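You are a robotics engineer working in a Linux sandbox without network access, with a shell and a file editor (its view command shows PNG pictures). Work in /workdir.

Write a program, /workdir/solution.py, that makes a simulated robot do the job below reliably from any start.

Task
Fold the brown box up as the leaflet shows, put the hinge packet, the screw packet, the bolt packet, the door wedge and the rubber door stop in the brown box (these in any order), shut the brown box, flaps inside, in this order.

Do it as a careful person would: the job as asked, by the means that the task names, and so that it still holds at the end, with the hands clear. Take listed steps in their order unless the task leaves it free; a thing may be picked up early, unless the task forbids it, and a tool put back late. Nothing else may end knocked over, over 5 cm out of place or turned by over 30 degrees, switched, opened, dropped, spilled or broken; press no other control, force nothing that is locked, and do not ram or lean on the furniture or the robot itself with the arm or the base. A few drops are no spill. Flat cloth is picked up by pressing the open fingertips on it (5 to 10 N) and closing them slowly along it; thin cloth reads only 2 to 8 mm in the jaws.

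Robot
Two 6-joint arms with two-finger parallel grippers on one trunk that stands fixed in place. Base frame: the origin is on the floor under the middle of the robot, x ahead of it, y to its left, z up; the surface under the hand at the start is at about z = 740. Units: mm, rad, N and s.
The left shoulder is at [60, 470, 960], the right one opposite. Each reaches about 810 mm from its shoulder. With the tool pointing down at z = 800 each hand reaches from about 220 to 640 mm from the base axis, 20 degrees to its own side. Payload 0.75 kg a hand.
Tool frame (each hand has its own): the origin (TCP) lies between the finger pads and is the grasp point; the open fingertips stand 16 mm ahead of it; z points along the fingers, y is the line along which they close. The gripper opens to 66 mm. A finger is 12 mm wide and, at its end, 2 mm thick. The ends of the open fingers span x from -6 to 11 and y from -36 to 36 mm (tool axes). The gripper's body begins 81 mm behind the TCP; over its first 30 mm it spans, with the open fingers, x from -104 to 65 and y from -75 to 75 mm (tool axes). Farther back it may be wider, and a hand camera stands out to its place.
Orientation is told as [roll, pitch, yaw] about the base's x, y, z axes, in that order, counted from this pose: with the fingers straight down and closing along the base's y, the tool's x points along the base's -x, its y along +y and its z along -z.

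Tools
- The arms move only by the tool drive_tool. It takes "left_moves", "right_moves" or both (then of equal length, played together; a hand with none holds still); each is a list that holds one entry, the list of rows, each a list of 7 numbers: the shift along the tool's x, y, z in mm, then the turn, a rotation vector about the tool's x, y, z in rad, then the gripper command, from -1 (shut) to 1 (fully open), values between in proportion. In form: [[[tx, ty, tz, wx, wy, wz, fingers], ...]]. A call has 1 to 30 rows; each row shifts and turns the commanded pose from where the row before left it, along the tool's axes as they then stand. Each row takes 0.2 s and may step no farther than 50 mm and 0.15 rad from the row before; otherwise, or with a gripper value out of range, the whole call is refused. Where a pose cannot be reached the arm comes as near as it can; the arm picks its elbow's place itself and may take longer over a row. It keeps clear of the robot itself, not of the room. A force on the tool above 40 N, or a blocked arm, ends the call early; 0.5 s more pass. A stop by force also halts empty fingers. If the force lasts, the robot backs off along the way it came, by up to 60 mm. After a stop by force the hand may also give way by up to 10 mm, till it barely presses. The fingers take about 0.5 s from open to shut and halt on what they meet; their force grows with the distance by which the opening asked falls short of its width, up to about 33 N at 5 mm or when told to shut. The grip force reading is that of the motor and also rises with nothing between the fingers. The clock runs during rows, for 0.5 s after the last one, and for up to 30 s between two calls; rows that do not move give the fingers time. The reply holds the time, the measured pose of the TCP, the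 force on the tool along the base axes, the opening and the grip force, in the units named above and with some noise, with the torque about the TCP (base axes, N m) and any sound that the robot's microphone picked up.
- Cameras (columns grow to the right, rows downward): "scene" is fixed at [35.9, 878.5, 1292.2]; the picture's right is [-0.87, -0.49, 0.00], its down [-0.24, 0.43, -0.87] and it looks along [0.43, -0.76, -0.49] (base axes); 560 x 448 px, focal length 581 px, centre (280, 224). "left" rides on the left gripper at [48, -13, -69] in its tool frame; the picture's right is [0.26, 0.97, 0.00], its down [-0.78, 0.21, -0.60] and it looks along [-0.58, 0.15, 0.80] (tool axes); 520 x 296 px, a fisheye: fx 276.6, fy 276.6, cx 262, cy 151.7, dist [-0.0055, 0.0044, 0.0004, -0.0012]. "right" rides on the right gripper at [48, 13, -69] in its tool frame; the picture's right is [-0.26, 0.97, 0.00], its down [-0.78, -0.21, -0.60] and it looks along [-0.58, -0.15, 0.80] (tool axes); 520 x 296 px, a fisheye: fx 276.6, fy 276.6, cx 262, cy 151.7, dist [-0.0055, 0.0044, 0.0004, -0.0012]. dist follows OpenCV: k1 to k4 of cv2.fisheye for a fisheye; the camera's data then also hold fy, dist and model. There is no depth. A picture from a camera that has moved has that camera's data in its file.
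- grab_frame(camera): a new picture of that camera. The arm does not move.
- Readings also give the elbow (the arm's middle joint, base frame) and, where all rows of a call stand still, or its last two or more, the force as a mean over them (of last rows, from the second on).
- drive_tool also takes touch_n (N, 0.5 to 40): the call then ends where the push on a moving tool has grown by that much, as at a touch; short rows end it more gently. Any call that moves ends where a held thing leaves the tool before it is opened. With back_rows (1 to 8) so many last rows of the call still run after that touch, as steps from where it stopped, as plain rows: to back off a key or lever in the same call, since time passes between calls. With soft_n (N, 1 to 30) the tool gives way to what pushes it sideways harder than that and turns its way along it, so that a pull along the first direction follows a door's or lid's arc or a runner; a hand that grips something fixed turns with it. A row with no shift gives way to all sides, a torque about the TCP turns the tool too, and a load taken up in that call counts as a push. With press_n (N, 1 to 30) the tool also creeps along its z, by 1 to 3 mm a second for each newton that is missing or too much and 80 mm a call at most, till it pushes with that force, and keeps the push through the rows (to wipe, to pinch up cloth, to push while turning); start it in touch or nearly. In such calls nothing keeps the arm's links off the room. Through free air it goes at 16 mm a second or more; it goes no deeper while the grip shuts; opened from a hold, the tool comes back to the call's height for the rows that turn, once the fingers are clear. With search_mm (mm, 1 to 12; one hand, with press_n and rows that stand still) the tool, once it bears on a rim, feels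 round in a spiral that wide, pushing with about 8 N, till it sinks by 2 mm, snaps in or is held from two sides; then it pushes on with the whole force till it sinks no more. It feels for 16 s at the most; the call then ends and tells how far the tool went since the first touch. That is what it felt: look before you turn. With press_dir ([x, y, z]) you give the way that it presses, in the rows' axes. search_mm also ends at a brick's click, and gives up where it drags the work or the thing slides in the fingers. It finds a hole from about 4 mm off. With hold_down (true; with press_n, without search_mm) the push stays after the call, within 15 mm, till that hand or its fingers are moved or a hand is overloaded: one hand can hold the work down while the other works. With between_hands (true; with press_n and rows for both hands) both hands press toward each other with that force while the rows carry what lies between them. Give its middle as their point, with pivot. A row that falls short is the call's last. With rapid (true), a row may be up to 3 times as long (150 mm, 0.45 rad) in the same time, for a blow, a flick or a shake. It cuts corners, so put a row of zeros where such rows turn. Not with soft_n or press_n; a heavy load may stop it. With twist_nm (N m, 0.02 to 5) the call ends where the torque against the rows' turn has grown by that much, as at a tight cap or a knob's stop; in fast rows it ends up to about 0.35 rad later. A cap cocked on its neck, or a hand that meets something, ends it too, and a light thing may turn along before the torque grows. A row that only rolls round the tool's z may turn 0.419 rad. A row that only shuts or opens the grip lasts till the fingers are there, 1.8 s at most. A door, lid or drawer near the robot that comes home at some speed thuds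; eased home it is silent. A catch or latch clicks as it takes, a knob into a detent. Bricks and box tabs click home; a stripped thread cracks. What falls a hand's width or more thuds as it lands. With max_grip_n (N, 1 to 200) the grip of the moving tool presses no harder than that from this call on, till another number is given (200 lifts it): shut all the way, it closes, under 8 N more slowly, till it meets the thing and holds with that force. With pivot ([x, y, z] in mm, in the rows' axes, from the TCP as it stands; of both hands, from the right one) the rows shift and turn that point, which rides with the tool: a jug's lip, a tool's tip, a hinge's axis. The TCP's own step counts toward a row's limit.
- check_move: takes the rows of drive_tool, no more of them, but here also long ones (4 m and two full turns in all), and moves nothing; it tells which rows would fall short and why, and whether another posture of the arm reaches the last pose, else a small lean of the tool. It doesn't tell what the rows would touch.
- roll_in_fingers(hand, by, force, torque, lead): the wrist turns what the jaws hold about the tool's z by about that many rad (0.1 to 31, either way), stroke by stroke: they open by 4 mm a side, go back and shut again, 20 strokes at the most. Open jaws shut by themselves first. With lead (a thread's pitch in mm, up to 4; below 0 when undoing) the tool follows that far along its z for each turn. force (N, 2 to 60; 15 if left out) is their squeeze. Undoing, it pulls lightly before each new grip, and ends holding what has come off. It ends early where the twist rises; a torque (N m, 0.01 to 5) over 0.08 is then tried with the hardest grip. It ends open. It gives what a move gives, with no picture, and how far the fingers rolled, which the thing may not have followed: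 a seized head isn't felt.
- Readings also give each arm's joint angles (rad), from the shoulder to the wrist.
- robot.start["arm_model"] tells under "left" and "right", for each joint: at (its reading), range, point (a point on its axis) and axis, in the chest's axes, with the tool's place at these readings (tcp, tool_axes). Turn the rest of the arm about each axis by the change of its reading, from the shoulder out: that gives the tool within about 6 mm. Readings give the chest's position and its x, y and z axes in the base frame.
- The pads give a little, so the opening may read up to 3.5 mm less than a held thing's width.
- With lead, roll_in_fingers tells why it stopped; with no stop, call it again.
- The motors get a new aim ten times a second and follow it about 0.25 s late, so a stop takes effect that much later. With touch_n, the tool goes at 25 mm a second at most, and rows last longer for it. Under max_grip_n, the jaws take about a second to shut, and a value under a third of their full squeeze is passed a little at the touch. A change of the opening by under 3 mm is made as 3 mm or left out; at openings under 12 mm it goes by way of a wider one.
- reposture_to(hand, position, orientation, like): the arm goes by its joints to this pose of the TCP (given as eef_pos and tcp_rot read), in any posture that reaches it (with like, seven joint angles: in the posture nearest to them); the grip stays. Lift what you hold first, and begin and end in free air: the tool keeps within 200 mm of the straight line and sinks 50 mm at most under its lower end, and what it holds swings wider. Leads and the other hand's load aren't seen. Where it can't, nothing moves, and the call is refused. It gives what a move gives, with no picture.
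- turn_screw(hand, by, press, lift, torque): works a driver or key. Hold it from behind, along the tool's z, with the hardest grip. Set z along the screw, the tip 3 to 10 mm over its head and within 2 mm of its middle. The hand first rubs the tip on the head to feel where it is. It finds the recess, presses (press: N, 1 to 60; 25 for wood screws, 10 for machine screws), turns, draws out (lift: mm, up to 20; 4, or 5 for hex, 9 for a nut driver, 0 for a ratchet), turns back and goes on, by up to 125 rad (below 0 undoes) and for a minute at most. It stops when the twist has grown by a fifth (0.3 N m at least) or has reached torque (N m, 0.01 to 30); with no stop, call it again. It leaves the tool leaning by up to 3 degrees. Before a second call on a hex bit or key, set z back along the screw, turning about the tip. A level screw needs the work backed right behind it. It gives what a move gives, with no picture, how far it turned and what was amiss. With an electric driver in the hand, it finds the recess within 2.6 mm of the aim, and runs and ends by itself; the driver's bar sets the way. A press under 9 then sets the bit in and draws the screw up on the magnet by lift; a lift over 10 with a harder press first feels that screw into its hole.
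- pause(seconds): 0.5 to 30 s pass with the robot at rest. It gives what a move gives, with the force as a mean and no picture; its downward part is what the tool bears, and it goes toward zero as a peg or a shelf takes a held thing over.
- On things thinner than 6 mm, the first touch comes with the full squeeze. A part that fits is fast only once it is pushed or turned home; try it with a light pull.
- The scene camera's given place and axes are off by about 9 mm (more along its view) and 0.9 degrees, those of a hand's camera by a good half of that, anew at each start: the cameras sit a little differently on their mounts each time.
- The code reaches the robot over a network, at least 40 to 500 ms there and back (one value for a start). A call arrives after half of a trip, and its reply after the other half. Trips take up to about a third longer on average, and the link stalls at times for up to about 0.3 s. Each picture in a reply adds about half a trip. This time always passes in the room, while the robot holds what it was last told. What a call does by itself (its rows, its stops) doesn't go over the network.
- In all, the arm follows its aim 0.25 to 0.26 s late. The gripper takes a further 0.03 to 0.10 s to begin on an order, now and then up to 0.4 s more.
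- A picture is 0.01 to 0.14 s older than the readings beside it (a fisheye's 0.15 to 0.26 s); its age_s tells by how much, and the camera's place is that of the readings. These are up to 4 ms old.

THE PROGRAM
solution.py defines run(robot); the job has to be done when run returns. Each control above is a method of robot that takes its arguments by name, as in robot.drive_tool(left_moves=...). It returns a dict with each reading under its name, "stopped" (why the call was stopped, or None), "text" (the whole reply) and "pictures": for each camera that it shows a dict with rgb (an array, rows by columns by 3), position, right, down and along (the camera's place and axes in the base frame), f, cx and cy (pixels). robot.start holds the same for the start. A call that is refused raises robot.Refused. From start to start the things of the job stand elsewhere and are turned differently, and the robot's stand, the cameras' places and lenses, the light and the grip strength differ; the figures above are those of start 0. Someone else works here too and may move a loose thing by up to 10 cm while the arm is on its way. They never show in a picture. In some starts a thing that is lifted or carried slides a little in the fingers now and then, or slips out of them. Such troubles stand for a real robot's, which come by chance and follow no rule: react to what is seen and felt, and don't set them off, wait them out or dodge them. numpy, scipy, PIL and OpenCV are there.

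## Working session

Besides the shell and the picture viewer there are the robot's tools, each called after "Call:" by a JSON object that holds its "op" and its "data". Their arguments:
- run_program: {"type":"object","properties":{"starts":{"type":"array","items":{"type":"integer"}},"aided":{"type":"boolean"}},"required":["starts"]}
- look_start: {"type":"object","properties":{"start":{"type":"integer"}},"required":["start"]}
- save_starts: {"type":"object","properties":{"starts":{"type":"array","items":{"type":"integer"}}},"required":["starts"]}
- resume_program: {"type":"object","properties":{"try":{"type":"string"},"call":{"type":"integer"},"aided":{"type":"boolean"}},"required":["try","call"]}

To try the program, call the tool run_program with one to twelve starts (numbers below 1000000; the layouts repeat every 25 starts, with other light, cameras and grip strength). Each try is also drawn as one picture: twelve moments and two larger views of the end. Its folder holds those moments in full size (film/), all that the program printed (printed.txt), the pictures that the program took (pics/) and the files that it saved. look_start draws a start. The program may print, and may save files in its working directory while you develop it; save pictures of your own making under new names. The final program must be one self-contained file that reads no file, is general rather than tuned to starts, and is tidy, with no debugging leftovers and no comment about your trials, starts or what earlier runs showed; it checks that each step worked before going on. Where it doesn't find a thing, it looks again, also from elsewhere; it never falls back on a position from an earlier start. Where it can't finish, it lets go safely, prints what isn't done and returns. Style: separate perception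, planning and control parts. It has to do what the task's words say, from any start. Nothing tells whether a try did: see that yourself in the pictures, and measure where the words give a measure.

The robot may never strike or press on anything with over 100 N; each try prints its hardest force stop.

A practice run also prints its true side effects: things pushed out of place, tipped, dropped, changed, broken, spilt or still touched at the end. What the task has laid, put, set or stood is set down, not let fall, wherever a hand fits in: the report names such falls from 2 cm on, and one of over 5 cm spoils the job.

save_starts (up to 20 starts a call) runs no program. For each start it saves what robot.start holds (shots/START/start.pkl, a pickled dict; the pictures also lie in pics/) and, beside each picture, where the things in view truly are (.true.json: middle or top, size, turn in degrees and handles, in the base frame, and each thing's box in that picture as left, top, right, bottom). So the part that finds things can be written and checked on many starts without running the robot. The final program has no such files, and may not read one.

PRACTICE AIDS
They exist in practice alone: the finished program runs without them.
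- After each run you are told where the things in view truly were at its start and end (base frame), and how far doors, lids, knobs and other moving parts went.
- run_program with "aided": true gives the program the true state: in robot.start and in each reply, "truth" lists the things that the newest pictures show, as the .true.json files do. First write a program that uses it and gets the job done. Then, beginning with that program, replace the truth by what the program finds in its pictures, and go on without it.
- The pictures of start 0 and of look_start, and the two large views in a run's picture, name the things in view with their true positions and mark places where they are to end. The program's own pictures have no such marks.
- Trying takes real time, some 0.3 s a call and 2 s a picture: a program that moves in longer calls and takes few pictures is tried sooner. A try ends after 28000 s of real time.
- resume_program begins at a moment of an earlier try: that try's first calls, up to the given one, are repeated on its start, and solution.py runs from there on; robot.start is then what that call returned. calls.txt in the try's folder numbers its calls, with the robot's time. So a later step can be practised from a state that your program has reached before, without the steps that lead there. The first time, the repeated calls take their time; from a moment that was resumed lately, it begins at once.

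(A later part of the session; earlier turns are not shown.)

```bash
cd /workdir; cat src/c_model.py; cat src/d_vision.py
```

```text
# The box frame has its origin on the table under the middle of the base, y toward the lid, z up.
CARD = 1.4                      # half the card's thickness; the hinges lie at this height
SIDE_X, END_Y, EAR_Y, WALL = 106.55, 81.55, 78.2, 48.05
WING_X, LID = 102.0, 153.15
Panel = namedtuple('Panel', 'parent hinge outward outline')


def sided(kind, sign):
    return ('right ' if sign > 0 else 'left ') + kind


def _panels():
    """The flat blank: each panel's parent, hinge, direction away from the hinge and convex outline."""
    def band(y0, half0, y1, half1):
        return [(-half0, y0), (half0, y0), (half1, y1), (-half1, y1)]

    panels = {
        'base': (None, (0, 0), (0, 1), band(-END_Y, SIDE_X, END_Y, SIDE_X)),
        'front wall': ('base', (0, -END_Y), (0, -1), band(-END_Y, 108, -129.6, 108)),
        'wall top': ('front wall', (0, -129.6), (0, -1), band(-129.6, 105, -136.3, 105)),
        'inner wall': ('wall top', (0, -136.3), (0, -1), band(-136.3, 104.6, -181, 102)),
        'back wall': ('base', (0, END_Y), (0, 1), band(END_Y, 108, 129.6, 108)),
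        'lid': ('back wall', (0, 129.6), (0, 1), band(129.6, 103.2, 282.7, 103.2)),
        'lid flap': ('lid', (0, 282.7), (0, 1), band(282.7, 97, 322, 86)),
    }
    for s in (1, -1):
        side = sided('side', s)
        for name, parent, hinge, outward, outline in (
                ('side', 'base', (SIDE_X, 0), (1, 0), [(SIDE_X, -EAR_Y), (154.8, -EAR_Y), (154.8, EAR_Y), (SIDE_X, EAR_Y)]),
                ('front ear', side, (132, -EAR_Y), (0, -1),
                 [(110.6, -EAR_Y), (153.3, -EAR_Y), (153.3, -117), (143.8, -137), (110.6, -137)]),
                ('back ear', side, (132, EAR_Y), (0, 1),
                 [(110.6, EAR_Y), (153.3, EAR_Y), (153.3, 112.3), (143.2, 132.4), (110.6, 132.4)]),
                ('lid wing', 'lid', (WING_X, 206), (1, 0),
                 [(WING_X, 135.2), (112, 137.5), (122, 146), (132, 160), (142.3, 179.2), (142.3, 259.8), (WING_X, 275.2)]),
                ('tab', 'inner wall', (60, -181), (0, -1), [(43, -181), (77, -181), (77, -184.2), (43, -184.2)])):
            panels[sided(name, s)] = (parent, (s * hinge[0], hinge[1]), (s * outward[0], outward[1]),
                                      [(s * x, y) for x, y in outline])
    return {name: Panel(parent, vec(*hinge, 0), vec(*outward, 0), np.c_[outline, np.zeros(len(outline))])
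            for name, (parent, hinge, outward, outline) in panels.items()}


PANELS = _panels()
NAMES = list(PANELS)


def _outline_edges(panel):
    """Each edge of a panel as (start, end, outward normal)."""
    for a, b in zip(panel.outline, np.roll(panel.outline, -1, 0)):
        normal = unit(np.cross(b - a, UP))
        yield a, b, normal * np.sign(normal @ (a - panel.outline.mean(0)))


def _panel_planes():
    """Each panel as nine half-spaces n . p <= d; the first two are its faces."""
    planes = []
    for panel in PANELS.values():
        own = [np.r_[UP, CARD], np.r_[-UP, CARD]] + [np.r_[n, n @ a] for a, _, n in _outline_edges(panel)]
        planes.append(own + [own[-1]] * (9 - len(own)))
    return np.array(planes)


def _edge_samples(spacing=5.0):
    """Points along the edges of both faces of every panel: panel index, point, tangent, lies on a crease."""
    samples = []
    for index, panel in enumerate(PANELS.values()):
        for a, b, normal in _outline_edges(panel):
            length = np.linalg.norm(b - a) - 4
            crease = panel.parent and normal @ panel.outward < -0.999 and NAMES[index][-3:] not in ('top', 'tab', 'ear')
            count = int(length / spacing) if length > spacing else 0
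            for along in 2 + (np.arange(count) + 0.5) / max(count, 1) * length:
                samples += [(index, a + unit(b - a) * along + UP * z, unit(b - a), bool(crease)) for z in (CARD, -CARD)]
    return [np.array(column) for column in zip(*samples)]


PLANES = _panel_planes()
EDGE_PANEL, EDGE_POINT, EDGE_TANGENT, EDGE_CREASE = _edge_samples()


def family(names):
    """The named panels and all that hang on them."""
    found = set(names)
    for name, panel in PANELS.items():
        if panel.parent in found:
            found.add(name)
    return found


class Shape:
    """The panels in the box frame for given hinge angles."""

    def __init__(self, angles):
        self.places = {'base': Pose(UP * CARD, np.eye(3))}
        for name, panel in list(PANELS.items())[1:]:
            self.places[name] = self.places[panel.parent]
            if angles.get(name, 0):
                fold = turn(vec(panel.outward[1], -panel.outward[0], 0), angles[name])
                self.places[name] = self.places[name].then(Pose(panel.hinge - fold @ panel.hinge, fold))
        self.origins, self.axes = (np.array(column) for column in zip(*self.places.values()))

    def edge_points(self, chosen):
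        panels = EDGE_PANEL[chosen]
        return np.einsum('nij,nj->ni', self.axes[panels], EDGE_POINT[chosen]) + self.origins[panels]

    def edge_tangents(self, chosen):
        return np.einsum('nij,nj->ni', self.axes[EDGE_PANEL[chosen]], EDGE_TANGENT[chosen])

    def trace(self, eye, points):
        """What the rays from the eye through the points meet first: panel index or -1, distance, normal.

        Cut edges that do not face upward look dark and count as nothing.
        """
        rays = (points - eye) / np.linalg.norm(points - eye, axis=1, keepdims=True)
        normals = np.einsum('kij,kpj->kpi', self.axes, PLANES[..., :3])
        room = PLANES[..., 3] + np.einsum('kpi,ki->kp', normals, self.origins - eye)
        rate = (rays @ normals.reshape(-1, 3).T).reshape(len(rays), *room.shape)
        reach = room / np.where(np.abs(rate) < 1e-9, 1e-9, rate)
        entries = np.where(rate < 0, reach, -np.inf)
        face, entry = entries.argmax(2), entries.max(2)
        normal = normals[np.arange(len(NAMES)), face]
        met = (entry > 0) & (entry < np.where(rate >= 0, reach, np.inf).min(2)) & ((face < 2) | (normal[..., 2] > 0.3))
        entry = np.where(met, entry, np.inf)
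        ray, first = np.arange(len(rays)), entry.argmin(1)
        return np.where(met.any(1), first, -1), entry[ray, first], normal[ray, first]


Box = namedtuple('Box', 'pose angles')


# ======================================================================================
# Perception
# ======================================================================================

def stated_camera(picture):
    u, _, v = np.linalg.svd(np.column_stack([picture[axis] for axis in ('right', 'down', 'along')]))
    return Pose(vec(*picture['position']), u @ v)


def sample(image, pixels):
    return map_coordinates(image, [pixels[..., 1], pixels[..., 0]], order=1, mode='nearest')


def ramp(value, low, high):
    return np.clip((value - low) / (high - low), 0, 1)


class View:
    """One picture of a hand camera, taken with the fingers open, and where it was taken from."""

    FINGERS = ([(0, 92), (166, 68), (178, 100), (108, 296), (0, 296)],
               [(345, 116), (329, 140), (355, 296), (520, 296), (520, 205), (470, 198)])

    def __init__(self, picture, arm):
        self.arm, self.lens = arm, picture
        self.joints = arm.inverse(stated_camera(picture).then(arm.mount.inverse()))
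        self.camera = arm.true_camera(self.joints)
        self.rgb = cv2.GaussianBlur(picture['rgb'].astype(np.float32), (0, 0), 0.7)
        self.grey = self.rgb.mean(2)
        hidden = np.zeros(self.grey.shape, np.uint8)
        for finger in self.FINGERS:
            cv2.fillPoly(hidden, [np.int32(finger)], 1)
        hidden = cv2.dilate(hidden[:, ::arm.side].copy(), np.ones((17, 17)))
        self.clear = np.pad(1.0 - hidden[4:-4, 4:-4], 4)
        warmth = self.rgb[..., 0] - self.rgb[..., 2]
        level = np.median(self.grey[warmth >= np.percentile(warmth, 92)])
        self.brightness = self.grey / level
        self.warmth = warmth / level
        self.chroma = warmth / (self.grey + 0.35 * level)
        self.light = np.log(self.brightness + 0.05)

    def project(self, points):
        """Pixels of points given in the camera's frame."""
        radius = np.hypot(points[..., 0], points[..., 1]) + 1e-9
        angle = np.arctan2(radius, points[..., 2])
        bent = angle * np.polyval([*self.lens['dist'][::-1], 1], angle ** 2)
        return points[..., :2] * (self.lens['f'] * bent / radius)[..., None] + (self.lens['cx'], self.lens['cy'])

    def pixels(self, points):
        return self.project(self.camera.inward(points))

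    def on_plane(self, pixels, height):
        """Where the rays of these pixels meet a level plane."""
        flat = (np.asarray(pixels, float) - (self.lens['cx'], self.lens['cy'])) / self.lens['f']
        bent = np.linalg.norm(flat, axis=-1, keepdims=True) + 1e-9
        angle = bent / np.polyval([*self.lens['dist'][::-1], 1], bent ** 2)
        rays = np.concatenate([flat / bent * np.sin(angle), np.cos(angle)], -1) @ self.camera.axes.T
        return self.camera.origin + rays * (height - self.camera.origin[2]) / np.minimum(rays[..., 2:], -1e-3)


class Edges:
    """The edges of the box that a view should show: outlines, edges between two faces, and creases."""

    OUTLINE, BETWEEN, CREASE = range(3)

    def __init__(self, view, box, panels=NAMES, in_picture=True):
        self.view, shape = view, Shape(box.angles)
        eye = box.pose.inward(view.camera.origin)
        chosen = np.flatnonzero(np.isin(EDGE_PANEL, [NAMES.index(name) for name in panels]))
        if in_picture:
            chosen = chosen[sample(view.clear, view.pixels(box.pose.outward(shape.edge_points(chosen)))) > 0.5]
        points, own = shape.edge_points(chosen), EDGE_PANEL[chosen]
        depth = np.linalg.norm(points - eye, axis=1)
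        across = np.cross(shape.edge_tangents(chosen), points - eye)
        across *= (depth / view.lens['f'] / (np.linalg.norm(across, axis=1) + 1e-9))[:, None]
        far_a, near_a, near_b, far_b = (shape.trace(eye, points + across * px) for px in (-3, -0.4, 0.4, 3))
        seen = (np.minimum(near_a[1], near_b[1]) > depth - 3) & ((near_a[0] == own) | (near_b[0] == own))
        card = np.array([hit[0] >= 0 for hit in (far_a, near_a, near_b, far_b)])
        outline = (card[0] == card[1]) & (card[2] == card[3]) & (card[1] != card[2])

        def unlike(a, b):
            with np.errstate(invalid='ignore'):
                return (np.sum(a[2] * b[2], 1) < 0.9) | ((a[0] != b[0]) & (np.abs(a[1] - b[1]) > 8))

        between = card.all(0) & unlike(near_a, near_b) & unlike(far_a, far_b)
        crease = card.all(0) & EDGE_CREASE[chosen] & ~unlike(far_a, far_b) & (far_a[2][:, 2] > 0.95) \
            & (EDGE_POINT[chosen, 2] > 0)
        keep = seen & (outline | between | crease)
        self.chosen = chosen[keep]
        self.kind = np.select([outline, between], [self.OUTLINE, self.BETWEEN], self.CREASE)[keep]
        self.points = points[keep]
        self.across = (across * np.where(card[1], 1, -1)[:, None])[keep]        # one pixel long, off the card
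        self.scale = view.lens['f'] / depth[keep]                               # pixels per mm

    def in_picture(self, box):
        """Pixels of the edge points and the unit normals there."""
        points = Shape(box.angles).edge_points(self.chosen)
        at, beside, ahead = (self.view.pixels(box.pose.outward(points + shift)) for shift in
                             (0, self.across, Shape(box.angles).edge_tangents(self.chosen)))
        normals = (ahead - at)[:, ::-1] * (1, -1)
        normals *= (np.sign(np.sum(normals * (beside - at), 1)) / (np.linalg.norm(normals, axis=1) + 1e-9))[:, None]
        return at, normals

    def strength(self, at, normals, offsets):
        """How much each place along each normal looks like its kind of edge; 1 is a clear edge."""
        view, result = self.view, np.zeros((len(at), len(offsets)))
        for kind in np.unique(self.kind):
            mine = self.kind == kind

            def read(image, shift):
                return sample(image, at[mine, None] + normals[mine, None] * (offsets + shift)[..., None])

            if kind == self.OUTLINE:
                value = (read(view.warmth, -1) - read(view.warmth, 1)) / 0.12 \
                    * ramp(read(view.chroma, -2) - read(view.chroma, 2), 0.04, 0.12) * ramp(read(view.brightness, 3), 0.2, 0.3)
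            elif kind == self.BETWEEN:
                value = np.abs(read(view.light, -1) - read(view.light, 1)) / 0.12 \
                    * ramp(np.minimum(read(view.chroma, -2.5), read(view.chroma, 2.5)), 0.12, 0.2)
            else:
                mm = self.scale[mine, None]
                value = (np.minimum(read(view.light, -4 * mm), read(view.light, 4 * mm))
                         - (read(view.light, -mm) + read(view.light, mm)) / 2) / 0.04
            result[mine] = value * (read(view.clear, 0) > 0.5)
        return result

    def match(self, box, window):
        """The best edge near each point: its pixel, the normal and a weight."""
        at, normals = self.in_picture(box)
        offsets = np.linspace(-window, window, 2 * int(min(window * 4, 24)) + 1)
        strength = self.strength(at, normals, offsets)
        best = (np.maximum(strength, 0) * (1 - 0.3 * (offsets / window) ** 2)).argmax(1)
        weight = ramp(strength[np.arange(len(at)), best], 0.3, 0.9) * (np.abs(offsets[best]) < window)
        weight *= vec(1, 0.5, 0.4 * (window < 5))[self.kind]
        return at + normals * offsets[best, None], normals, weight

    def support(self, box, window=1.5):
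        """For each point, how clearly the picture has an edge there (0 to 1)."""
        at, normals = self.in_picture(box)
        return ramp(self.strength(at, normals, np.linspace(-window, window, 5)).max(1), 0.3, 0.9)


Fit = namedtuple('Fit', 'box covariance support count')


def refine(view, box, hinges=(), spread=(20, 20, 2, 0.005, 0.005, 0.1), windows=(8, 5, 3, 2), panels=NAMES):
    """Fit the box's pose and some hinge angles to the edges near the given guess.

    `spread` is how far the pose may be off: shifts and turns in the box's own axes.
    """
    spread = np.r_[spread, [8.0] * len(hinges)]
    x = np.zeros(len(spread))

    def moved(x):
        return Box(box.pose.nudged(x[:6]), {**box.angles, **{h: box.angles.get(h, 0) + d for h, d in zip(hinges, x[6:])}})

    information = np.diag(spread ** -2.0)
    for window in windows:
        edges = Edges(view, moved(x), panels)
        if len(edges.chosen) < 12:
            return Fit(box, np.diag(spread ** 2), 0.0, 0)
        found, normals, weight = edges.match(moved(x), window)

        def misses(x):
            trial = moved(x)
            return np.sum((view.pixels(trial.pose.outward(Shape(trial.angles).edge_points(edges.chosen))) - found) * normals, 1)

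        miss = misses(x)
        steps = np.r_[[0.05] * 3, [2e-4] * 3, [0.05] * len(hinges)]
        slope = np.column_stack([(misses(x + step) - miss) / step.sum() for step in np.diag(steps)])
        change = np.zeros(len(x))
        for tolerance in np.geomspace(window, max(0.5, window / 6), 6):
            trust = weight / (1 + ((miss + slope @ change) / tolerance) ** 2) / max(1.0, window / 3) ** 2
            information = slope.T @ (slope * trust[:, None]) + np.diag(spread ** -2.0)
            change = -np.linalg.solve(information, slope.T @ (trust * miss) + x / spread ** 2)
        x += change
    support = edges.support(moved(x))[edges.kind == Edges.OUTLINE]
    return Fit(moved(x), np.linalg.inv(information), support.sum() / max(1, len(support)), support.sum())


def search(view, box, shift, yaws, step, panels=NAMES, best=1):
    """Guesses from sliding and turning the box over the table till its outline lies on the card's."""
    edges = Edges(view, box, panels, in_picture=shift < 30)
    outline = np.flatnonzero(edges.kind == Edges.OUTLINE)
    outline = outline[::max(1, len(outline) // 110)]
    margin = (edges.across * edges.scale[:, None])[outline] * step * 0.7
    probes = np.stack([edges.points[outline] - margin, edges.points[outline] + margin])
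    grid = np.arange(-(shift // step), shift // step + 1) * step
    shifts = np.array([(x, y, 0) for x in grid for y in grid])
    guesses = []
    for yaw in yaws:
        axes = turn(UP, yaw) @ box.pose.axes
        pixels = view.pixels((probes @ axes.T + box.pose.origin)[None] + shifts[:, None, None])
        column, row = np.moveaxis(np.clip(pixels.round().astype(int), 0, np.array(view.grey.shape[::-1]) - 1), -1, 0)
        chroma, clear = view.chroma[row, column], view.clear[row, column].min(1)
        scores = np.sum((ramp(chroma[:, 0] - chroma[:, 1], 0.03, 0.12) - 0.35) * clear, 1)
        guesses.append((scores.max(), Box(Pose(box.pose.origin + shifts[scores.argmax()], axes), box.angles)))
    return [guess for _, guess in sorted(guesses, key=lambda pair: -pair[0])[:best]]


def find_flat_blank(view):
    """The flat blank anywhere before the robot, seen from an arm that is not calibrated yet."""
    middle = vec(0, 70, 0)
    fits = []
    for heading in range(0, 360, 20):
        axes = turn(UP, heading)
        start = Box(Pose(vec(410, 0, TABLE) - axes @ middle, axes), {})
        for guess in search(view, start, 220, (-7, 0, 7), 14):
            fits.append(refine(view, guess, spread=(30, 30, 15, 0.06, 0.06, 0.2), windows=(24, 16, 10)))
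    fits = sorted(fits, key=lambda fit: -fit.count)[:4]
    fits = [refine(view, fit.box, spread=(30, 30, 15, 0.06, 0.06, 0.2), windows=(10, 6, 4, 2)) for fit in fits]
    return max(fits, key=lambda fit: fit.count * fit.support)
```

```bash
cd /workdir; cat src/f_control.py; cat dev/h1.py; cat dev/b1.py
```

```text
# ======================================================================================
# Control
# ======================================================================================

class Blocked(Trouble):
    """A move was stopped by force or fell short."""


class Slipped(Trouble):
    """The carried thing left the fingers."""


Goal = namedtuple('Goal', 'point axes offset force opening')


class Hand:
    """Queues the moves of one hand, allowing for its misreadings, its give and its friction.

    A goal puts the point `offset` of the tool at `point` and has it push with `force`.
    Goals are given in the rig's work frame.
    """

    STIFFNESS = vec(75, 250, 220, 50, 50, 20)                   # N m / rad
    FRICTION = vec(4.8, 9.6, 6.4, 1.6, 1.6, 3.2) / 1000         # rad by which a moving joint trails
    DROOP = vec(0, -4, 0, 0, -3, 0) / 1000

    def __init__(self, rig, name):
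        self.rig, self.name, self.arm = rig, name, Arm(name)
        self.queue = []
        self.carrying = False
        self.lead = np.zeros(6)
        self.trim = np.zeros(6)
        self.goal = Goal(None, None, TIP, np.zeros(3), OPEN)
        self.resync()

    def reading(self, what):
        return self.rig.reply[f'{self.name}_{what}']

    @property
    def read_pose(self):
        axes = Rotation.from_euler('xyz', self.reading('tcp_rot')).as_matrix() * [-1, 1, -1]
        return Pose(vec(*self.reading('eef_pos')), axes)

    @property
    def joints(self):
        return self.arm.inverse(self.read_pose)

    @property
    def tool(self):
        """Where the tool truly is, in the work frame."""
        return self.rig.frame.inverse().then(self.arm.true_tool(self.joints))

    @property
    def tip(self):
        return self.tool.outward(TIP)

    def resync(self):
        """Start afresh from where the hand is."""
        self.queue, self.command = [], self.read_pose
        self.trim = np.zeros(6)
        self.adopt()

    def adopt(self):
        """Take the present pose as the goal."""
        tool = self.arm.true_tool(self.joints)
        self.goal = self.goal._replace(point=tool.outward(self.goal.offset), axes=tool.axes, force=np.zeros(3))

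    def _joints_of(self, goal):
        return self.arm.joints_for(Pose(goal.point - goal.axes @ goal.offset, goal.axes))

    def _queue(self, goal):
        q = self._joints_of(goal)
        self.lead = np.clip(self.lead + 1.2 * (q - self._joints_of(self.goal)), -self.FRICTION, self.FRICTION)
        wrench = np.r_[goal.force, np.cross(goal.axes @ goal.offset, goal.force)] / 1000
        give = self.arm.jacobian(q).T @ wrench / self.STIFFNESS
        self.queue.append((self.arm.forward(q + give + self.lead + self.DROOP + self.trim), goal.opening))
        self.goal = goal

    def to(self, point=None, axes=None, opening=None, force=None, offset=None, step=35, swing=7.5, rows=1):
        """Queue a straight move; what is left out stays as it is."""
        frame, old = self.rig.frame, self.goal
        new = Goal(old.point if point is None else frame.outward(point),
                   old.axes if axes is None else frame.axes @ axes,
                   old.offset if offset is None else vec(*offset),
                   old.force if force is None else frame.axes @ force,
                   old.opening if opening is None else opening)
        twist = rotvec_of(old.axes.T @ new.axes)
        count = int(np.ceil(max(rows, np.linalg.norm(new.point - old.point) / step,
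                                np.linalg.norm(new.offset - old.offset) / step,
                                np.degrees(np.linalg.norm(twist)) / swing, np.linalg.norm(new.force - old.force) / 4)))
        for u in np.arange(1, count + 1) / count:
            between = Goal(*(a + (b - a) * u for a, b in zip(old, new)))
            self._queue(between._replace(axes=old.axes @ rotation(twist * u)))
        return self

    def travel(self, point, axes, opening=None, offset=TIP):
        """Queue a move through free air along a straight line in the joints."""
        frame, old, offset = self.rig.frame, self.goal, vec(*offset)
        start = Pose(old.point - old.axes @ old.offset, old.axes)
        end = frame.then(Pose(point - axes @ offset, axes))
        q0, q1 = self.arm.inverse(start), self.arm.inverse(end)
        opening = old.opening if opening is None else opening
        angle = max(np.linalg.norm(rotvec_of(start.axes.T @ end.axes)), np.abs(q1 - q0).max())
        count = int(max(np.linalg.norm(end.origin - start.origin) / 36, angle / 0.125)) + 1
        for k in range(1, count + 1):
            tool = self.arm.forward(q0 + (q1 - q0) * k / count) if k < count else end
            width = old.opening + (opening - old.opening) * min(1, k / min(count, 4))
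            self._queue(Goal(tool.outward(offset), tool.axes, offset, np.zeros(3), width))
        return self

    def rows(self, waypoints):
        """Rows of drive_tool that lead from the commanded pose through the waypoints."""
        rows, at = [], self.command
        for pose, opening in waypoints:
            step = at.inverse().then(pose)
            rows.append([*map(float, step.origin), *map(float, rotvec_of(step.axes)),
                         float(np.clip(opening / 33 - 1, -1, 1))])
            at = pose
        return rows

    def run(self, **options):
        self.rig.run(**options)
        return self


class Rig:
    """Both hands, the work frame and the link to the robot."""

    def __init__(self, robot):
        self.robot, self.reply, self.frame = robot, robot.start, BASE
        self.sounds = []
        self.left, self.right = self.hands = Hand(self, 'left'), Hand(self, 'right')
        for hand in self.hands:
            hand.arm.mount = hand.read_pose.inverse().then(stated_camera(robot.start['pictures'][hand.name]))

    @staticmethod
    def _within_row_limits(hands):
        """The hands' queues, of one length, split where a step is too long for one row."""
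        length = max(len(hand.queue) for hand in hands)
        paths = [[] for _ in hands]
        for k in range(length):
            ends = [hand.queue[min(k, len(hand.queue) - 1)] for hand in hands]
            starts = [path[-1][0] if path else hand.command for hand, path in zip(hands, paths)]
            steps = [(end.origin - start.origin, rotvec_of(start.axes.T @ end.axes))
                     for start, (end, _) in zip(starts, ends)]
            parts = int(max(max(np.linalg.norm(shift) / 49, np.linalg.norm(twist) / 0.148) for shift, twist in steps)) + 1
            for path, start, (shift, twist), (_, opening) in zip(paths, starts, steps, ends):
                path += [(Pose(start.origin + shift * u, start.axes @ rotation(twist * u)), opening)
                         for u in np.arange(1, parts + 1) / parts]
        return paths

    def run(self, **options):
        """Play what the hands have queued."""
        hands = [hand for hand in self.hands if hand.queue]
        while any(hand.queue for hand in hands):
            paths = self._within_row_limits(hands)
            moves = {f'{hand.name}_moves': [hand.rows(path[:30])] for hand, path in zip(hands, paths)}
            self.reply = self.robot.drive_tool(**moves, **options)
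            self.sounds += re.findall('click|thud', str(self.reply.get('heard', '')))
            stop = self.reply['stopped']
            if stop:
                lost = 'left the tool' in stop
                if not lost or any(hand.carrying for hand in hands):
                    for hand in hands:
                        hand.resync()
                    raise (Slipped if lost else Blocked)(stop)
                done = int(re.search(r'row (\d+)', stop).group(1))
                for hand, path in zip(hands, paths):
                    hand.command, hand.queue = hand.read_pose, path[min(done, len(path) - 1):]
                continue
            for hand, path in zip(hands, paths):
                hand.command, hand.queue = path[:30][-1][0], path[30:]
            short = [key for key in self.reply if 'out of reach' in key]
            if short:
                for hand in hands:
                    hand.resync()
                raise Blocked(short[0])


import pickle
def look_pose(arm,target,dist,axes):
    sight=axes@unit([-.36,.15*arm.side,1]); cam=target-sight*dist
    return cam-axes@arm.mount.origin+axes@TIP
def ok(h,tip,axes):
    t=Pose(tip-axes@TIP,axes); q=h.arm.inverse(t)
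    cs=t.outward([[x,y,-81] for x in(-104,65) for y in(-75,75)])
    return h.arm.stretch(t)<580 and (q>h.arm.LOWEST+.12).all() and (q<h.arm.HIGHEST-.12).all() and q[4]>.3 and cs[:,0].min()>190 and cs[:,0].max()<620 and tip[2]>815 and tip[0]<540
def run(robot):
    rig=Rig(robot); L=[]; M=[]
    T={t['name']:t for t in robot.start['truth']}; b=T['brown box']; box=Pose.on_table(*b['centre'][:2],b['yaw'])
    def go(h):
        rig.run(); q=h._joints_of(h.goal)
        M.append(dict(h=h.name,goal=q,cmd=h.arm.inverse(h.command),q=h.joints,lead=h.lead.copy(),W=np.r_[h.reading('contact_force'),h.reading('moment')],g=h.arm.gravity(q),mean=rig.reply.get(h.name+'_mean force')))
    def snap(h):
        r=robot.grab_frame(camera=h.name); rig.reply=r if 'left_eef_pos' in r else rig.reply
        L.append(dict(h=h.name,q=h.joints,pic=r['pictures'][h.name],truth=r['truth'],keys=list(r)))
    park=lambda h:h.travel(vec(340,400*h.arm.side,990),tool_axes(-UP,Y),OPEN)
    for h in rig.hands: park(h)
    rig.run()
    rng=np.random.default_rng(int(b['centre'][0]))
    for h in rig.hands:
        s=h.arm.side; views=[(vec(400,40*s,TABLE),400,tool_axes(-UP,Y))]
        while len(views)<17:
            ax=turn(X,rng.uniform(-35,35))@turn(Y,rng.uniform(-35,35))@turn(UP,s*rng.choice([0,90,-90,-45,45,-170,-135]))@tool_axes(-UP,Y)
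            tg=box.outward([rng.uniform(-70,70),rng.uniform(-110,240),0]); d=rng.uniform(210,340)
            if ok(h,look_pose(h.arm,tg,d,ax),ax): views.append((tg,d,ax))
        views[1:]=sorted(views[1:],key=lambda v:h.arm.inverse(Pose(look_pose(h.arm,*v),v[2]))[5])
        try:
            for tg,d,ax in views:
                h.travel(look_pose(h.arm,tg,d,ax),ax).to(rows=1); go(h); snap(h)
            p=min((box.outward([x,y,0]) for x in (0,) for y in (-40,200)),key=lambda p:np.linalg.norm(p-h.arm.shoulder)); ax=tool_axes(-UP,Y)
            h.travel(p+UP*100,ax); go(h); h.to(p+UP*60); go(h); snap(h)
            h.to(p+UP*35); go(h)
            h.queue=[(h.command,OPEN)]*30; rig.run(press_n=8)
            L.append(dict(h=h.name,q=h.joints,touch=True,text=rig.reply['text'])); h.resync(); h.to(p+UP*100); go(h)
        except Blocked as e: print(e)
        park(h).run()
    pickle.dump((L,M,robot.start['truth'],{h.name:tuple(h.arm.mount) for h in rig.hands}),open('log.pkl','wb'))
    print('\n'*2000)
from prog import *
import pickle,glob
np.set_printoptions(precision=1,suppress=True,linewidth=200)
S=[]
for r in sorted(glob.glob('/workdir/runs/051*')):
    L,M,T,mt=pickle.load(open(r+'/log.pkl','rb')); o=pickle.load(open('/workdir/shots/%s/start.pkl'%r.split('start')[1],'rb'))
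    for h in ('left','right'):
        D=[m for m in M if m['h']==h][:-1]; arm=Arm(h)
        p0=Pose(vec(*o[h+'_eef_pos']),Rotation.from_euler('xyz',o[h+'_tcp_rot']).as_matrix()*[-1,1,-1])
        S.append((arm,p0,[arm.forward(m['cmd']) for m in D],np.array([m['q'] for m in D]),np.array([m['lead']/Hand.FRICTION for m in D]),np.array([m['g'] for m in D])))
V=tool_axes(-UP,Y)
def f(x,show=False):
    out=[]
    for k,(arm,p0,C,Q,s,g) in enumerate(S):
        c=Pose(p0.origin+x[18+3*k:21+3*k],V).then(p0.inverse())
        lag=np.array([arm.inverse(c.then(p)) for p in C])*1000-Q*1000
        e=lag-s*(x[:6]+x[6:12]*abs(g))-x[12:18]*g; out.append(e)
        if show: q0=arm.inverse(p0); print(x[18+3*k:21+3*k],1000*(arm.inverse(c.then(p0))-q0),arm.gravity(q0),np.std(e,0),'mm',np.std([arm.jacobian(q)[:3]@v/1000 for q,v in zip(Q,e)],0))
    return np.r_[np.concatenate(out).ravel(),x[6:18]*.3]
x=least_squares(f,np.zeros(48),loss='soft_l1').x; f(x,True); print(x[:18].reshape(3,6))
```

```bash
cd /workdir; cat dev/prim.py; echo ------; cat dev/p2.py
```

```text
UP=np.array([0,0,1.])
def jaw(L,d,th,al):
    t,a=rad(th),rad(al)
    if th<=90+al: return L*np.cos(t-a)+1.4*np.sin(t-a)+d*np.cos(a)-1.4*np.sin(a)
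    return (1.4+d*np.sin(t)+1.4*np.cos(t))/np.sin(t-a)
def plan(L,th0,peak,amax=38,slide=42,first=24):
    d=min(L+6,61-L*np.cos(rad(th0))-1.4*np.sin(rad(th0))); stick=[]; go=[]
    top=first if th0<7 else amax
    for al in np.arange(0,top+.1,top/8):
        th=al+np.degrees(np.arcsin(min(1,(L*np.sin(rad(th0))+d*np.sin(rad(al)))/L))); stick.append((al,th,jaw(L,d,th,al)))
        if th-al>=slide: break
    else: return d,stick,go
    end=peak if d>L*.72 else min(peak,132)
    for t in np.linspace(th,end,int((end-th)/8)+2)[1:]:
        al=max(al,min(38,t-65)) if t<140 else np.interp(t,[140,155,178],[38,32,7]); go.append((al,t,jaw(L,d,t,al)))
    return d,stick,go
def tilt_for(a,p,ax,lim=585):
    d=a.d
    for t in sorted(range(-40,41,4),key=abs):
        if all(reach(a.h,d.c+d.B@q,d.B@frame(-UP+np.tan(rad(t))*ax,np.cross(UP,ax)))<lim for q in p): return t
    raise ValueError('reach')
def crease(d,a,cp,out,L,th0,peak,F=17,z0=2.0,dbg=False,first=24,F2=None):
    out=np.array(out,float); cp=np.array(cp,float); ax=np.cross(out,UP)
    dd,stick,go=plan(L,th0,peak,first=first); I=cp-out*dd+UP*z0
    tilt=tilt_for(a,[I+out*33+UP*16,I+out*33+UP*86,I-out*80+UP*0][:2],ax)
    R=a.best(cp,frame(-UP+np.tan(rad(tilt))*ax,out)); sg=np.sign(R[:,1]@out); sx=np.sign(R[:,0]@-UP) if abs(tilt)>1 else 0
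    T=lambda al:rot(ax,al)@R
    O=lambda w:[5*sx,-(w/2+1)*sg,16]
    I=I-out; sn=(a.h,) if dbg else ()
    print('crease',cp,'th0',th0,'d',round(dd,1),'tilt',tilt,'stick',np.array(stick[-1]),'go',np.array(go[-1:]))
    a.go(I+UP*70,T(-2),66,O(66)).to(I+UP*20).run(fix=.6).to(I,f=[0,0,-2],step=5).to(f=[0,0,-F]).run()
    S=12 if th0<7 else 9
    a.to(w=stick[0][2]-10,jump=True,off=O(stick[0][2]),n=1).run(max_grip_n=S)
    for al,th,w in stick[1:]: a.to(R=T(al),off=O(w),w=w-8,rstep=.06)
    if a.rows: a.run(*sn)
    for al,th,w in go: a.to(R=T(al),off=O(w),w=max(0,w-2),rstep=.06,n=2,f=[0,0,-np.interp(th,[130,145],[F,F2 or F])])
    if go: a.to(n=2).run(*sn,max_grip_n=25 if F2 else 18)
    al,th,w=(go or stick)[-1]
    if go:
        a.to(f=[0,0,-6])
        for al,th,w in go[::-1]:
            if th<135: break
            a.to(R=T(al),off=O(w),w=w,rstep=.08)
        a.to(R=T(4),off=O(w),w=w,rstep=.08).to(off=O(66),w=66,f=[0,0,-3],n=5)
    else: a.to(f=[0,0,-6]).to(R=T(max(al-14,0)),off=O(66),w=66,f=[0,0,-2],n=3)
    a.to(I+UP*5,f=[0,0,0]).to(I+UP*60,T(5)).run(a.h)
def fold(d,a,name,cp,out,L,peak,dbg=False,F2=None,tol=4):
    for k in range(6):
        th=d.ang(name) if 'brown box '+name in d.T else 0
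        if th>0.63*(peak-17.5)-tol: break
        crease(d,a,cp,out,L,th,peak,dbg=dbg,F2=F2); d.relocate()
def park(a):
    s=-SGN[a.h]; d=a.d; a.point([0,0,16]).to(d.B.T@(np.array([330,s*330,900])-d.c),d.B.T@a.R if False else a.best(d.B.T@(np.array([330,s*330,900])-d.c),d.B.T@frame([0,0,-1],[1,0,0])),f=[0,0,0])
------
def lean(a,ps,y,z0=-UP,lim=588):
    """tool direction near z0 leaning toward the shoulder as needed (box frame)"""
    d=a.d; v=d.B.T@(d.c+d.B@ps[0]-SH[a.h]); v[2]=0; v=unit(v)
    for t in np.arange(0,1.2,.04):
        R=frame(unit(z0)+t*v,y)
        if all(reach(a.h,d.c+d.B@(p-R[:,2]*16),d.B@R)<lim for p in ps): return a.best(ps[0],R)
    raise ValueError('reach')
def hold(a,p,z0,y=(1,0,0),F=14,w=66,cam=None):
    p=np.array([*p,2.5]); R=lean(a,[p,p+UP*90],y,z0)
    if cam is not None and R[:,0]@cam<0: R=R@Rz(np.pi)
    a.go(p+UP*90,R,w,[0,0,16]).to(p+UP*20).run(fix=.7).to(p+UP*1.,f=[0,0,-4],step=5).run()
    a.rows=[[0]*6+[w/33-1]]*10; a.run(press_n=F,hold_down=True,press_dir=list(map(float,a.cmd[1].T@-UP)))
    return p
def unhold(a,p): a.to(p+UP*20,f=[0,0,0],step=6).to(p+UP*110).run(fix=1)
def ear(d,a,sx,sy,peak=155,dbg=True,r=32,z=20):
    H=np.array([sx*106.55,sy*78.2,z]); Q=lambda e:Rz(rad(e)*sx*sy); P=lambda e:H+Q(e)@[0,sy*r,0]
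    R=frame(-UP,[1,0,0]); R=min((R,R@Rz(np.pi)),key=lambda R:max(abs(ik(a.h,d.c+d.B@(P(e)+UP*16),d.B@Q(e)@R)[5]) for e in range(0,peak+1,5)))
    o=np.array([sx*10,0,0])
    a.go(P(0)+o+UP*80,R,66,[0,0,16]).to(P(0)+o+UP*55).run(fix=.6).to(P(0)+o,step=15).to(P(0),w=0,n=3).to(n=2).run(*([a.h] if dbg else []),max_grip_n=200)
    for e in np.linspace(0,peak,21)[1:]:
        a.to(P(e),Q(e)@R,rstep=.14)
    a.to(n=2).run('scene')
    for e in np.linspace(peak,85,10)[1:]: a.to(P(e),Q(e)@R,rstep=.14)
    a.to(w=40,n=2).to(P(e)+UP*80).run('scene',fix=.3)
def slide(d,c,yaw,F=6,pts=((0,-40),(0,170))):
    A=[(a,np.array([*p,2.5])) for a,p in zip((d.L,d.R),pts)]; Rs={}
    for a,p in A:
        s=np.sign(p[1]); Rs[a]=a.best(p,frame([0,-s*.25,-1],[1,0,0])); a.go(p+UP*90,Rs[a],66,[0,0,16]).to(p+UP*20)
    d.run(fix=.7)
    for a,p in A: a.to(p,step=5).to(f=[0,0,-F])
    d.run()
    loc={a:a.btip()*[1,1,0]+[0,0,2.5] for a,p in A}
    c1=np.array([*c,740.]); dy=(rad(yaw)-np.arctan2(d.B[1,0],d.B[0,0])+np.pi)%(2*np.pi)-np.pi; n=int(max(np.linalg.norm(c1-d.c),abs(dy)*200)/12)+1; dc=(c1-d.c)/n
    for k in range(n):
        d.c=d.c+dc; d.B=Rz(dy/n)@d.B
        for a,p in A: a.to(loc[a],Rs[a])
    d.run(); ex={a:np.zeros(3) for a,p in A}
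    for k in range(3):
        e={a:(loc[a]-a.btip())*[1,1,0] for a,p in A}
        if max(np.linalg.norm(v) for v in e.values())<4: break
        for a,p in A: ex[a]+=e[a]; a.to(loc[a]+ex[a],step=6)
        d.run()
    for a,p in A: a.to(loc[a],n=2).to(f=[0,0,0]).to(loc[a]+UP*8).to(loc[a]+UP*120)
    d.run('left',fix=.5); d.relocate()

U=lambda a:np.array([0,-np.cos(rad(a)),np.sin(rad(a))])
HF=np.array([0,-81.55,1.4])
def chain(ph,ps,r=44.7): return HF+48.05*U(ph)+6.7*U(ph+ps/2)+r*U(ph+ps)
def topang(d): return d.ang('wall top')+d.ang('inner wall')
def roll(d,a,dbg=True,r=32):
    ps=topang(d); R=a.best(HF,frame(-UP,[0,1,0])); sg=np.sign(R[1,1]); T=lambda al:rot([1,0,0],al)@R; O=lambda w:[0,(w/2+1)*sg,16]
    E=chain(0,ps); p=np.array([0,E[1]-18,3])
    a.go(p+[0,0,90],T(38),0,O(0)).to(p+[0,0,25]).run(fix=.6).to(p,step=6).to([0,E[1]+5,3],step=6).run(a.h)
    for ph in np.arange(0,91,5):
        p2=ps+np.interp(ph,[0,10,90],[10,22,25]); al=np.interp(ph,[15,70],[38,0]); b=ph+p2; fb=107-al
        tip=chain(ph,p2)-np.interp(ph,[0,60,90],[24,22,44.7-r])*U(min(b,fb))-U(b+90)*3; tip[2]=max(tip[2],3)
        w=np.interp(ph,[50,85],[0,66])
        a.to(tip,T(al),w=w,off=O(w),step=12)
        if dbg and ph in (90,): a.run(a.h)
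    for p in np.arange(p2+8,181,8):
        tip=chain(92,p,r)-U(182+p)*3; w=np.interp(p,[80,120],[66,0]); w=min(66,max(w,tip[1]+85))
        a.to(tip,w=w,off=O(w),step=8)
        if dbg and any(p<=k<p+8 for k in (70,95,120,150)): a.run(a.h)
    a.to(w=0,n=3,jump=True).to(n=3).run(a.h,'scene',max_grip_n=200)
    a.to(w=50,off=O(50),p=tip+[0,20,0],n=3).to(tip+[0,20,90]).run(a.h,'scene')
def push(d,a,cp,out,L,th0,peak,r=34,M=.2,dbg=(),Fend=14):
    """outer finger sweeps a flap that already stands clear of the table up to peak"""
    out=np.array(out,float); cp=np.array(cp,float)+UP*1.4; ax=np.cross(out,UP)
    E=lambda t:out*np.cos(rad(t))+UP*np.sin(rad(t)); N=lambda t:E(t+90)
    def P(t):
        if t>=90: return cp+E(t)*r-N(t)*1.4
        c=cp+E(t)*L-N(t)*1.4; return c-UP*min(L-r,c[2]-1)
    ts=np.linspace(th0,peak,int((peak-th0)/6)+2)
    tilt=tilt_for(a,[P(t)-out*33+UP*16 for t in ts]+[P(th0)-out*20+UP*90],ax)
    R=a.best(cp,frame(-UP+np.tan(rad(tilt))*ax,out)); sg=np.sign(R[:,1]@out); O=[0,33*sg,16]
    p=P(th0)+out*12; top=max(p[2]+20,L*np.sin(rad(th0))+15)
    print('push',cp,'tilt',tilt)
    a.go([p[0],p[1],top+30],R,66,O).to([p[0],p[1],top]).run(fix=.6).to(p,step=12).to(P(th0),step=6)
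    for t in ts[1:]:
        F=min(1,(t-th0)/65)*M*1000/r+np.interp(t,[140,165],[0,Fend-M*1000/r])
        a.to(P(t),f=N(t)*F)
        if any(t-6<k<=t for k in dbg): a.run(a.h)
    a.to(n=3).run(a.h)
    for t in np.linspace(peak,105,8)[1:]: a.to(P(t),f=[0,0,0])
    a.to(P(95)+out*12).to(P(95)+out*12+UP*60).run(a.h,fix=.4)
def drag(d,a,p,y,c,yaw):
    p=np.array(p,float); R=a.best(p,frame(-UP,y))
    a.go(p+UP*70,R,40,[0,0,16]).to(p+UP*40).run(fix=.6).to(p,step=15).to(w=0,n=3).to(n=2).run(max_grip_n=200)
    c1=np.array([*c,740.]); dy=(rad(yaw)-np.arctan2(d.B[1,0],d.B[0,0])+np.pi)%(2*np.pi)-np.pi; n=int(max(np.linalg.norm(c1-d.c),abs(dy)*200)/15)+1; dc=(c1-d.c)/n
    for k in range(n):
        d.c=d.c+dc; d.B=Rz(dy/n)@d.B; a.to(p,R)
    a.to(n=2).to(w=40,n=2).to(p+UP*70).run(a.h,fix=.4); d.relocate()
V=lambda a:np.array([0,np.cos(rad(a)),np.sin(rad(a))])
HB=np.array([0,81.55,1.4])
def lidpt(bw,ld,l,n=0): return HB+48.05*V(bw)+l*V(bw+ld)+n*V(bw+ld+90)
def liftlid(d,b,sx=-1,peak=85,lean=40,l=95):
    P=lambda t:lidpt(t,0,l,12)+[sx*100.5,0,0]; Z=lambda t:-V(90-lean+t)
    R0=frame(Z(0),[1,0,0]); T=lambda t:rot([1,0,0],t)@R0
    if R0[2,0]<0: R0=R0@Rz(np.pi)
    print([np.degrees(ik(b.h,d.c+d.B@(P(t)-Z(t)*16),d.B@T(t))).round() for t in (0,peak/2,peak)])
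    b.go(P(0)+UP*90,R0,36,[0,0,16]).to(P(0)+UP*45).run(fix=.6).to(P(0),step=12).to(w=0,n=3).to(n=2).run(b.h,max_grip_n=200)
    for t in np.linspace(0,peak,18)[1:]: b.to(P(t),T(t))
    b.to(n=2).run('scene')
    for t in np.linspace(peak,38,9)[1:]: b.to(P(t),T(t))
    b.to(w=40,n=3).to(P(38)-Z(38)*70).run('scene',fix=.3)
def shut(d,a,b,z,p):
    bw0=max(0,d.ang('back wall')); ld0=d.ang('lid')
    def T(t):
        R=frame(-V(90-np.interp(t,[60,150],[45,20])),[1,0,0]); return R if R[:,0]@V(135)>0 else R@Rz(np.pi)
    def P(t):
        bw=np.interp(t,[bw0+ld0,100,145,180],[bw0,60,85,90]); return lidpt(bw,t-bw,110,-np.interp(t,[90,180],[9,1.4]))
    t0=bw0+ld0; p0=P(t0)+[0,70,-10]
    b.to(b.btip()*[1,1,0]+UP*200).go([0,p0[1]+10,200],T(t0),66,[0,0,16]).to(p0).run(fix=.5)
    for t in np.arange(t0,135,6):
        b.to(P(t),T(t),step=20)
        if 80<t<=86 or 110<t<=116: b.run('left')
    b.run('left')
    a.to(w=36,n=3).to(p-z*70).to([0,-230,130]).run('scene','left')
    for t in np.arange(136,181,4):
        b.to(P(t),T(t),f=V(t+90)*2.5,step=20)
        if t in (152,160,168,180): b.run('left')
    b.to(f=[0,-6,-10]).to(n=3).run('scene','left')
    b.to(f=[0,0,0]).to(P(180)+UP*20,step=5).run('left').to(P(180)+UP*80,step=10).run('scene','left')
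def flaplift(d,b,peak=45):
    P=lambda t:lidpt(t,0,153.15-3.4+.03*t,16); al=lambda t:np.interp(t,[0,peak],[8,peak-2])
    R0=b.best(P(0),frame(-UP,[0,1,0])); T=lambda t:rot([1,0,0],al(t))@R0
    b.go(P(0)+UP*80,T(0),40,[0,0,16]).to(P(0)+UP*45).run(fix=.6).to(P(0),step=12).to(w=0,n=3).to(n=2).run(b.h,max_grip_n=12)
    for t in np.linspace(0,peak,10)[1:]: b.to(P(t),T(t),f=V(t+90)*1.5)
    b.to(n=2).run('scene')
    for t in np.linspace(peak,20,6)[1:]: b.to(P(t),T(t),f=[0,0,0])
    b.to(w=40,n=3).to(P(20)-T(20)[:,2]*60).run('scene',fix=.3)
def shut(d,a,b,z,p):
    t0=np.degrees(np.arcsin((d.T['brown box lid']['centre'][2]-741.4)/124.6)); print('t0',t0); R0=b.best(np.array([0,200,100]),frame(-V(45),[0,1,0]))
    T=lambda t:rot([1,0,0],np.interp(t,[100,160],[0,18]))@R0
    P=lambda t:lidpt(min(t,90),max(0,t-90),np.interp(t,[20,90],[120,110]),-np.interp(t,[15,30],[9,3]))
    p0=P(t0)+[0,60,-20]
    b.go([0,p0[1],140],T(t0),0,[0,0,16]).to(p0).run(fix=.5).to(P(t0)-UP*20)
    for t in np.arange(t0,135,5):
        b.to(P(t),T(t),step=20,f=V(t+90)*2)
        if any(k<t<=k+5 for k in (50,85,110)): b.run('scene')
    b.run('scene')
    a.to(w=36,n=3,f=[0,0,0]).to(p-z*70).to([0,-230,130]).run('left')
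    for t in np.arange(136,181,4):
        b.to(P(t),T(t),f=V(t+90)*2.5,step=20)
        if t in (152,160,168,180): b.run('left')
    b.to(f=[0,-6,-10]).to(n=3).run('scene','left')
    b.to(f=[0,0,0]).to(P(180)+UP*20,step=5).run('left').to(P(180)+UP*80,step=10).run('scene','left')
def liftlid(d,b,sx=1,peak=65,lean=22,l=80,tx=10):
    P=lambda t:lidpt(t,0,l,14)+[sx*100,0,0]
    R0=rot([0,1,0],-tx*sx)@frame(-V(90-lean),[1,0,0]); R0=R0 if R0[1,0]<0 else R0@Rz(np.pi); T=lambda t:rot([1,0,0],t)@R0
    Q=[np.degrees(ik(b.h,d.c+d.B@(P(t)-T(t)[:,2]*16),d.B@T(t))).round() for t in (0,peak/2,peak)]; print(Q)
    if max(abs(q[5]) for q in Q)>165: R0=R0@Rz(np.pi)
    b.go(P(0)+UP*90,R0,36,[0,0,16]).to(P(0)+UP*45-[sx*5,0,0]).run(fix=.6).to(P(0),step=12).to(w=0,n=3).to(n=2).run(b.h,max_grip_n=200)
    for t in np.linspace(0,peak,16)[1:]: b.to(P(t),T(t))
    b.to(n=2).run('scene')
    for t in np.linspace(peak,27,9)[1:]: b.to(P(t),T(t))
    b.to(w=40,n=3).to(P(27)-T(27)[:,2]*70).run('scene',fix=.3)
def unbend(d,b,cp,out,th0,th):
    out=np.array(out,float); cp=np.array(cp,float)+UP*1.4; ax=np.cross(out,UP); E=lambda t:out*np.cos(rad(t))+UP*np.sin(rad(t))
    R=b.best(cp,frame(-UP,out)); T=lambda t:rot(ax,t-90)@R
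    b.go(cp+UP*90,T(th0),36,[0,0,16]).to(cp+E(th0)*55).run(fix=.7).to(cp+E(th0)*10,step=12).to(w=0,n=3).to(n=2).run(max_grip_n=200)
    for t in np.linspace(th0,th,6)[1:]: b.to(cp+E(t)*10,T(t))
    b.to(n=2).run(b.h).to(cp+E(90)*10,T(90),w=30,n=3).to(cp+UP*80).run(b.h,fix=.3); d.relocate()
```

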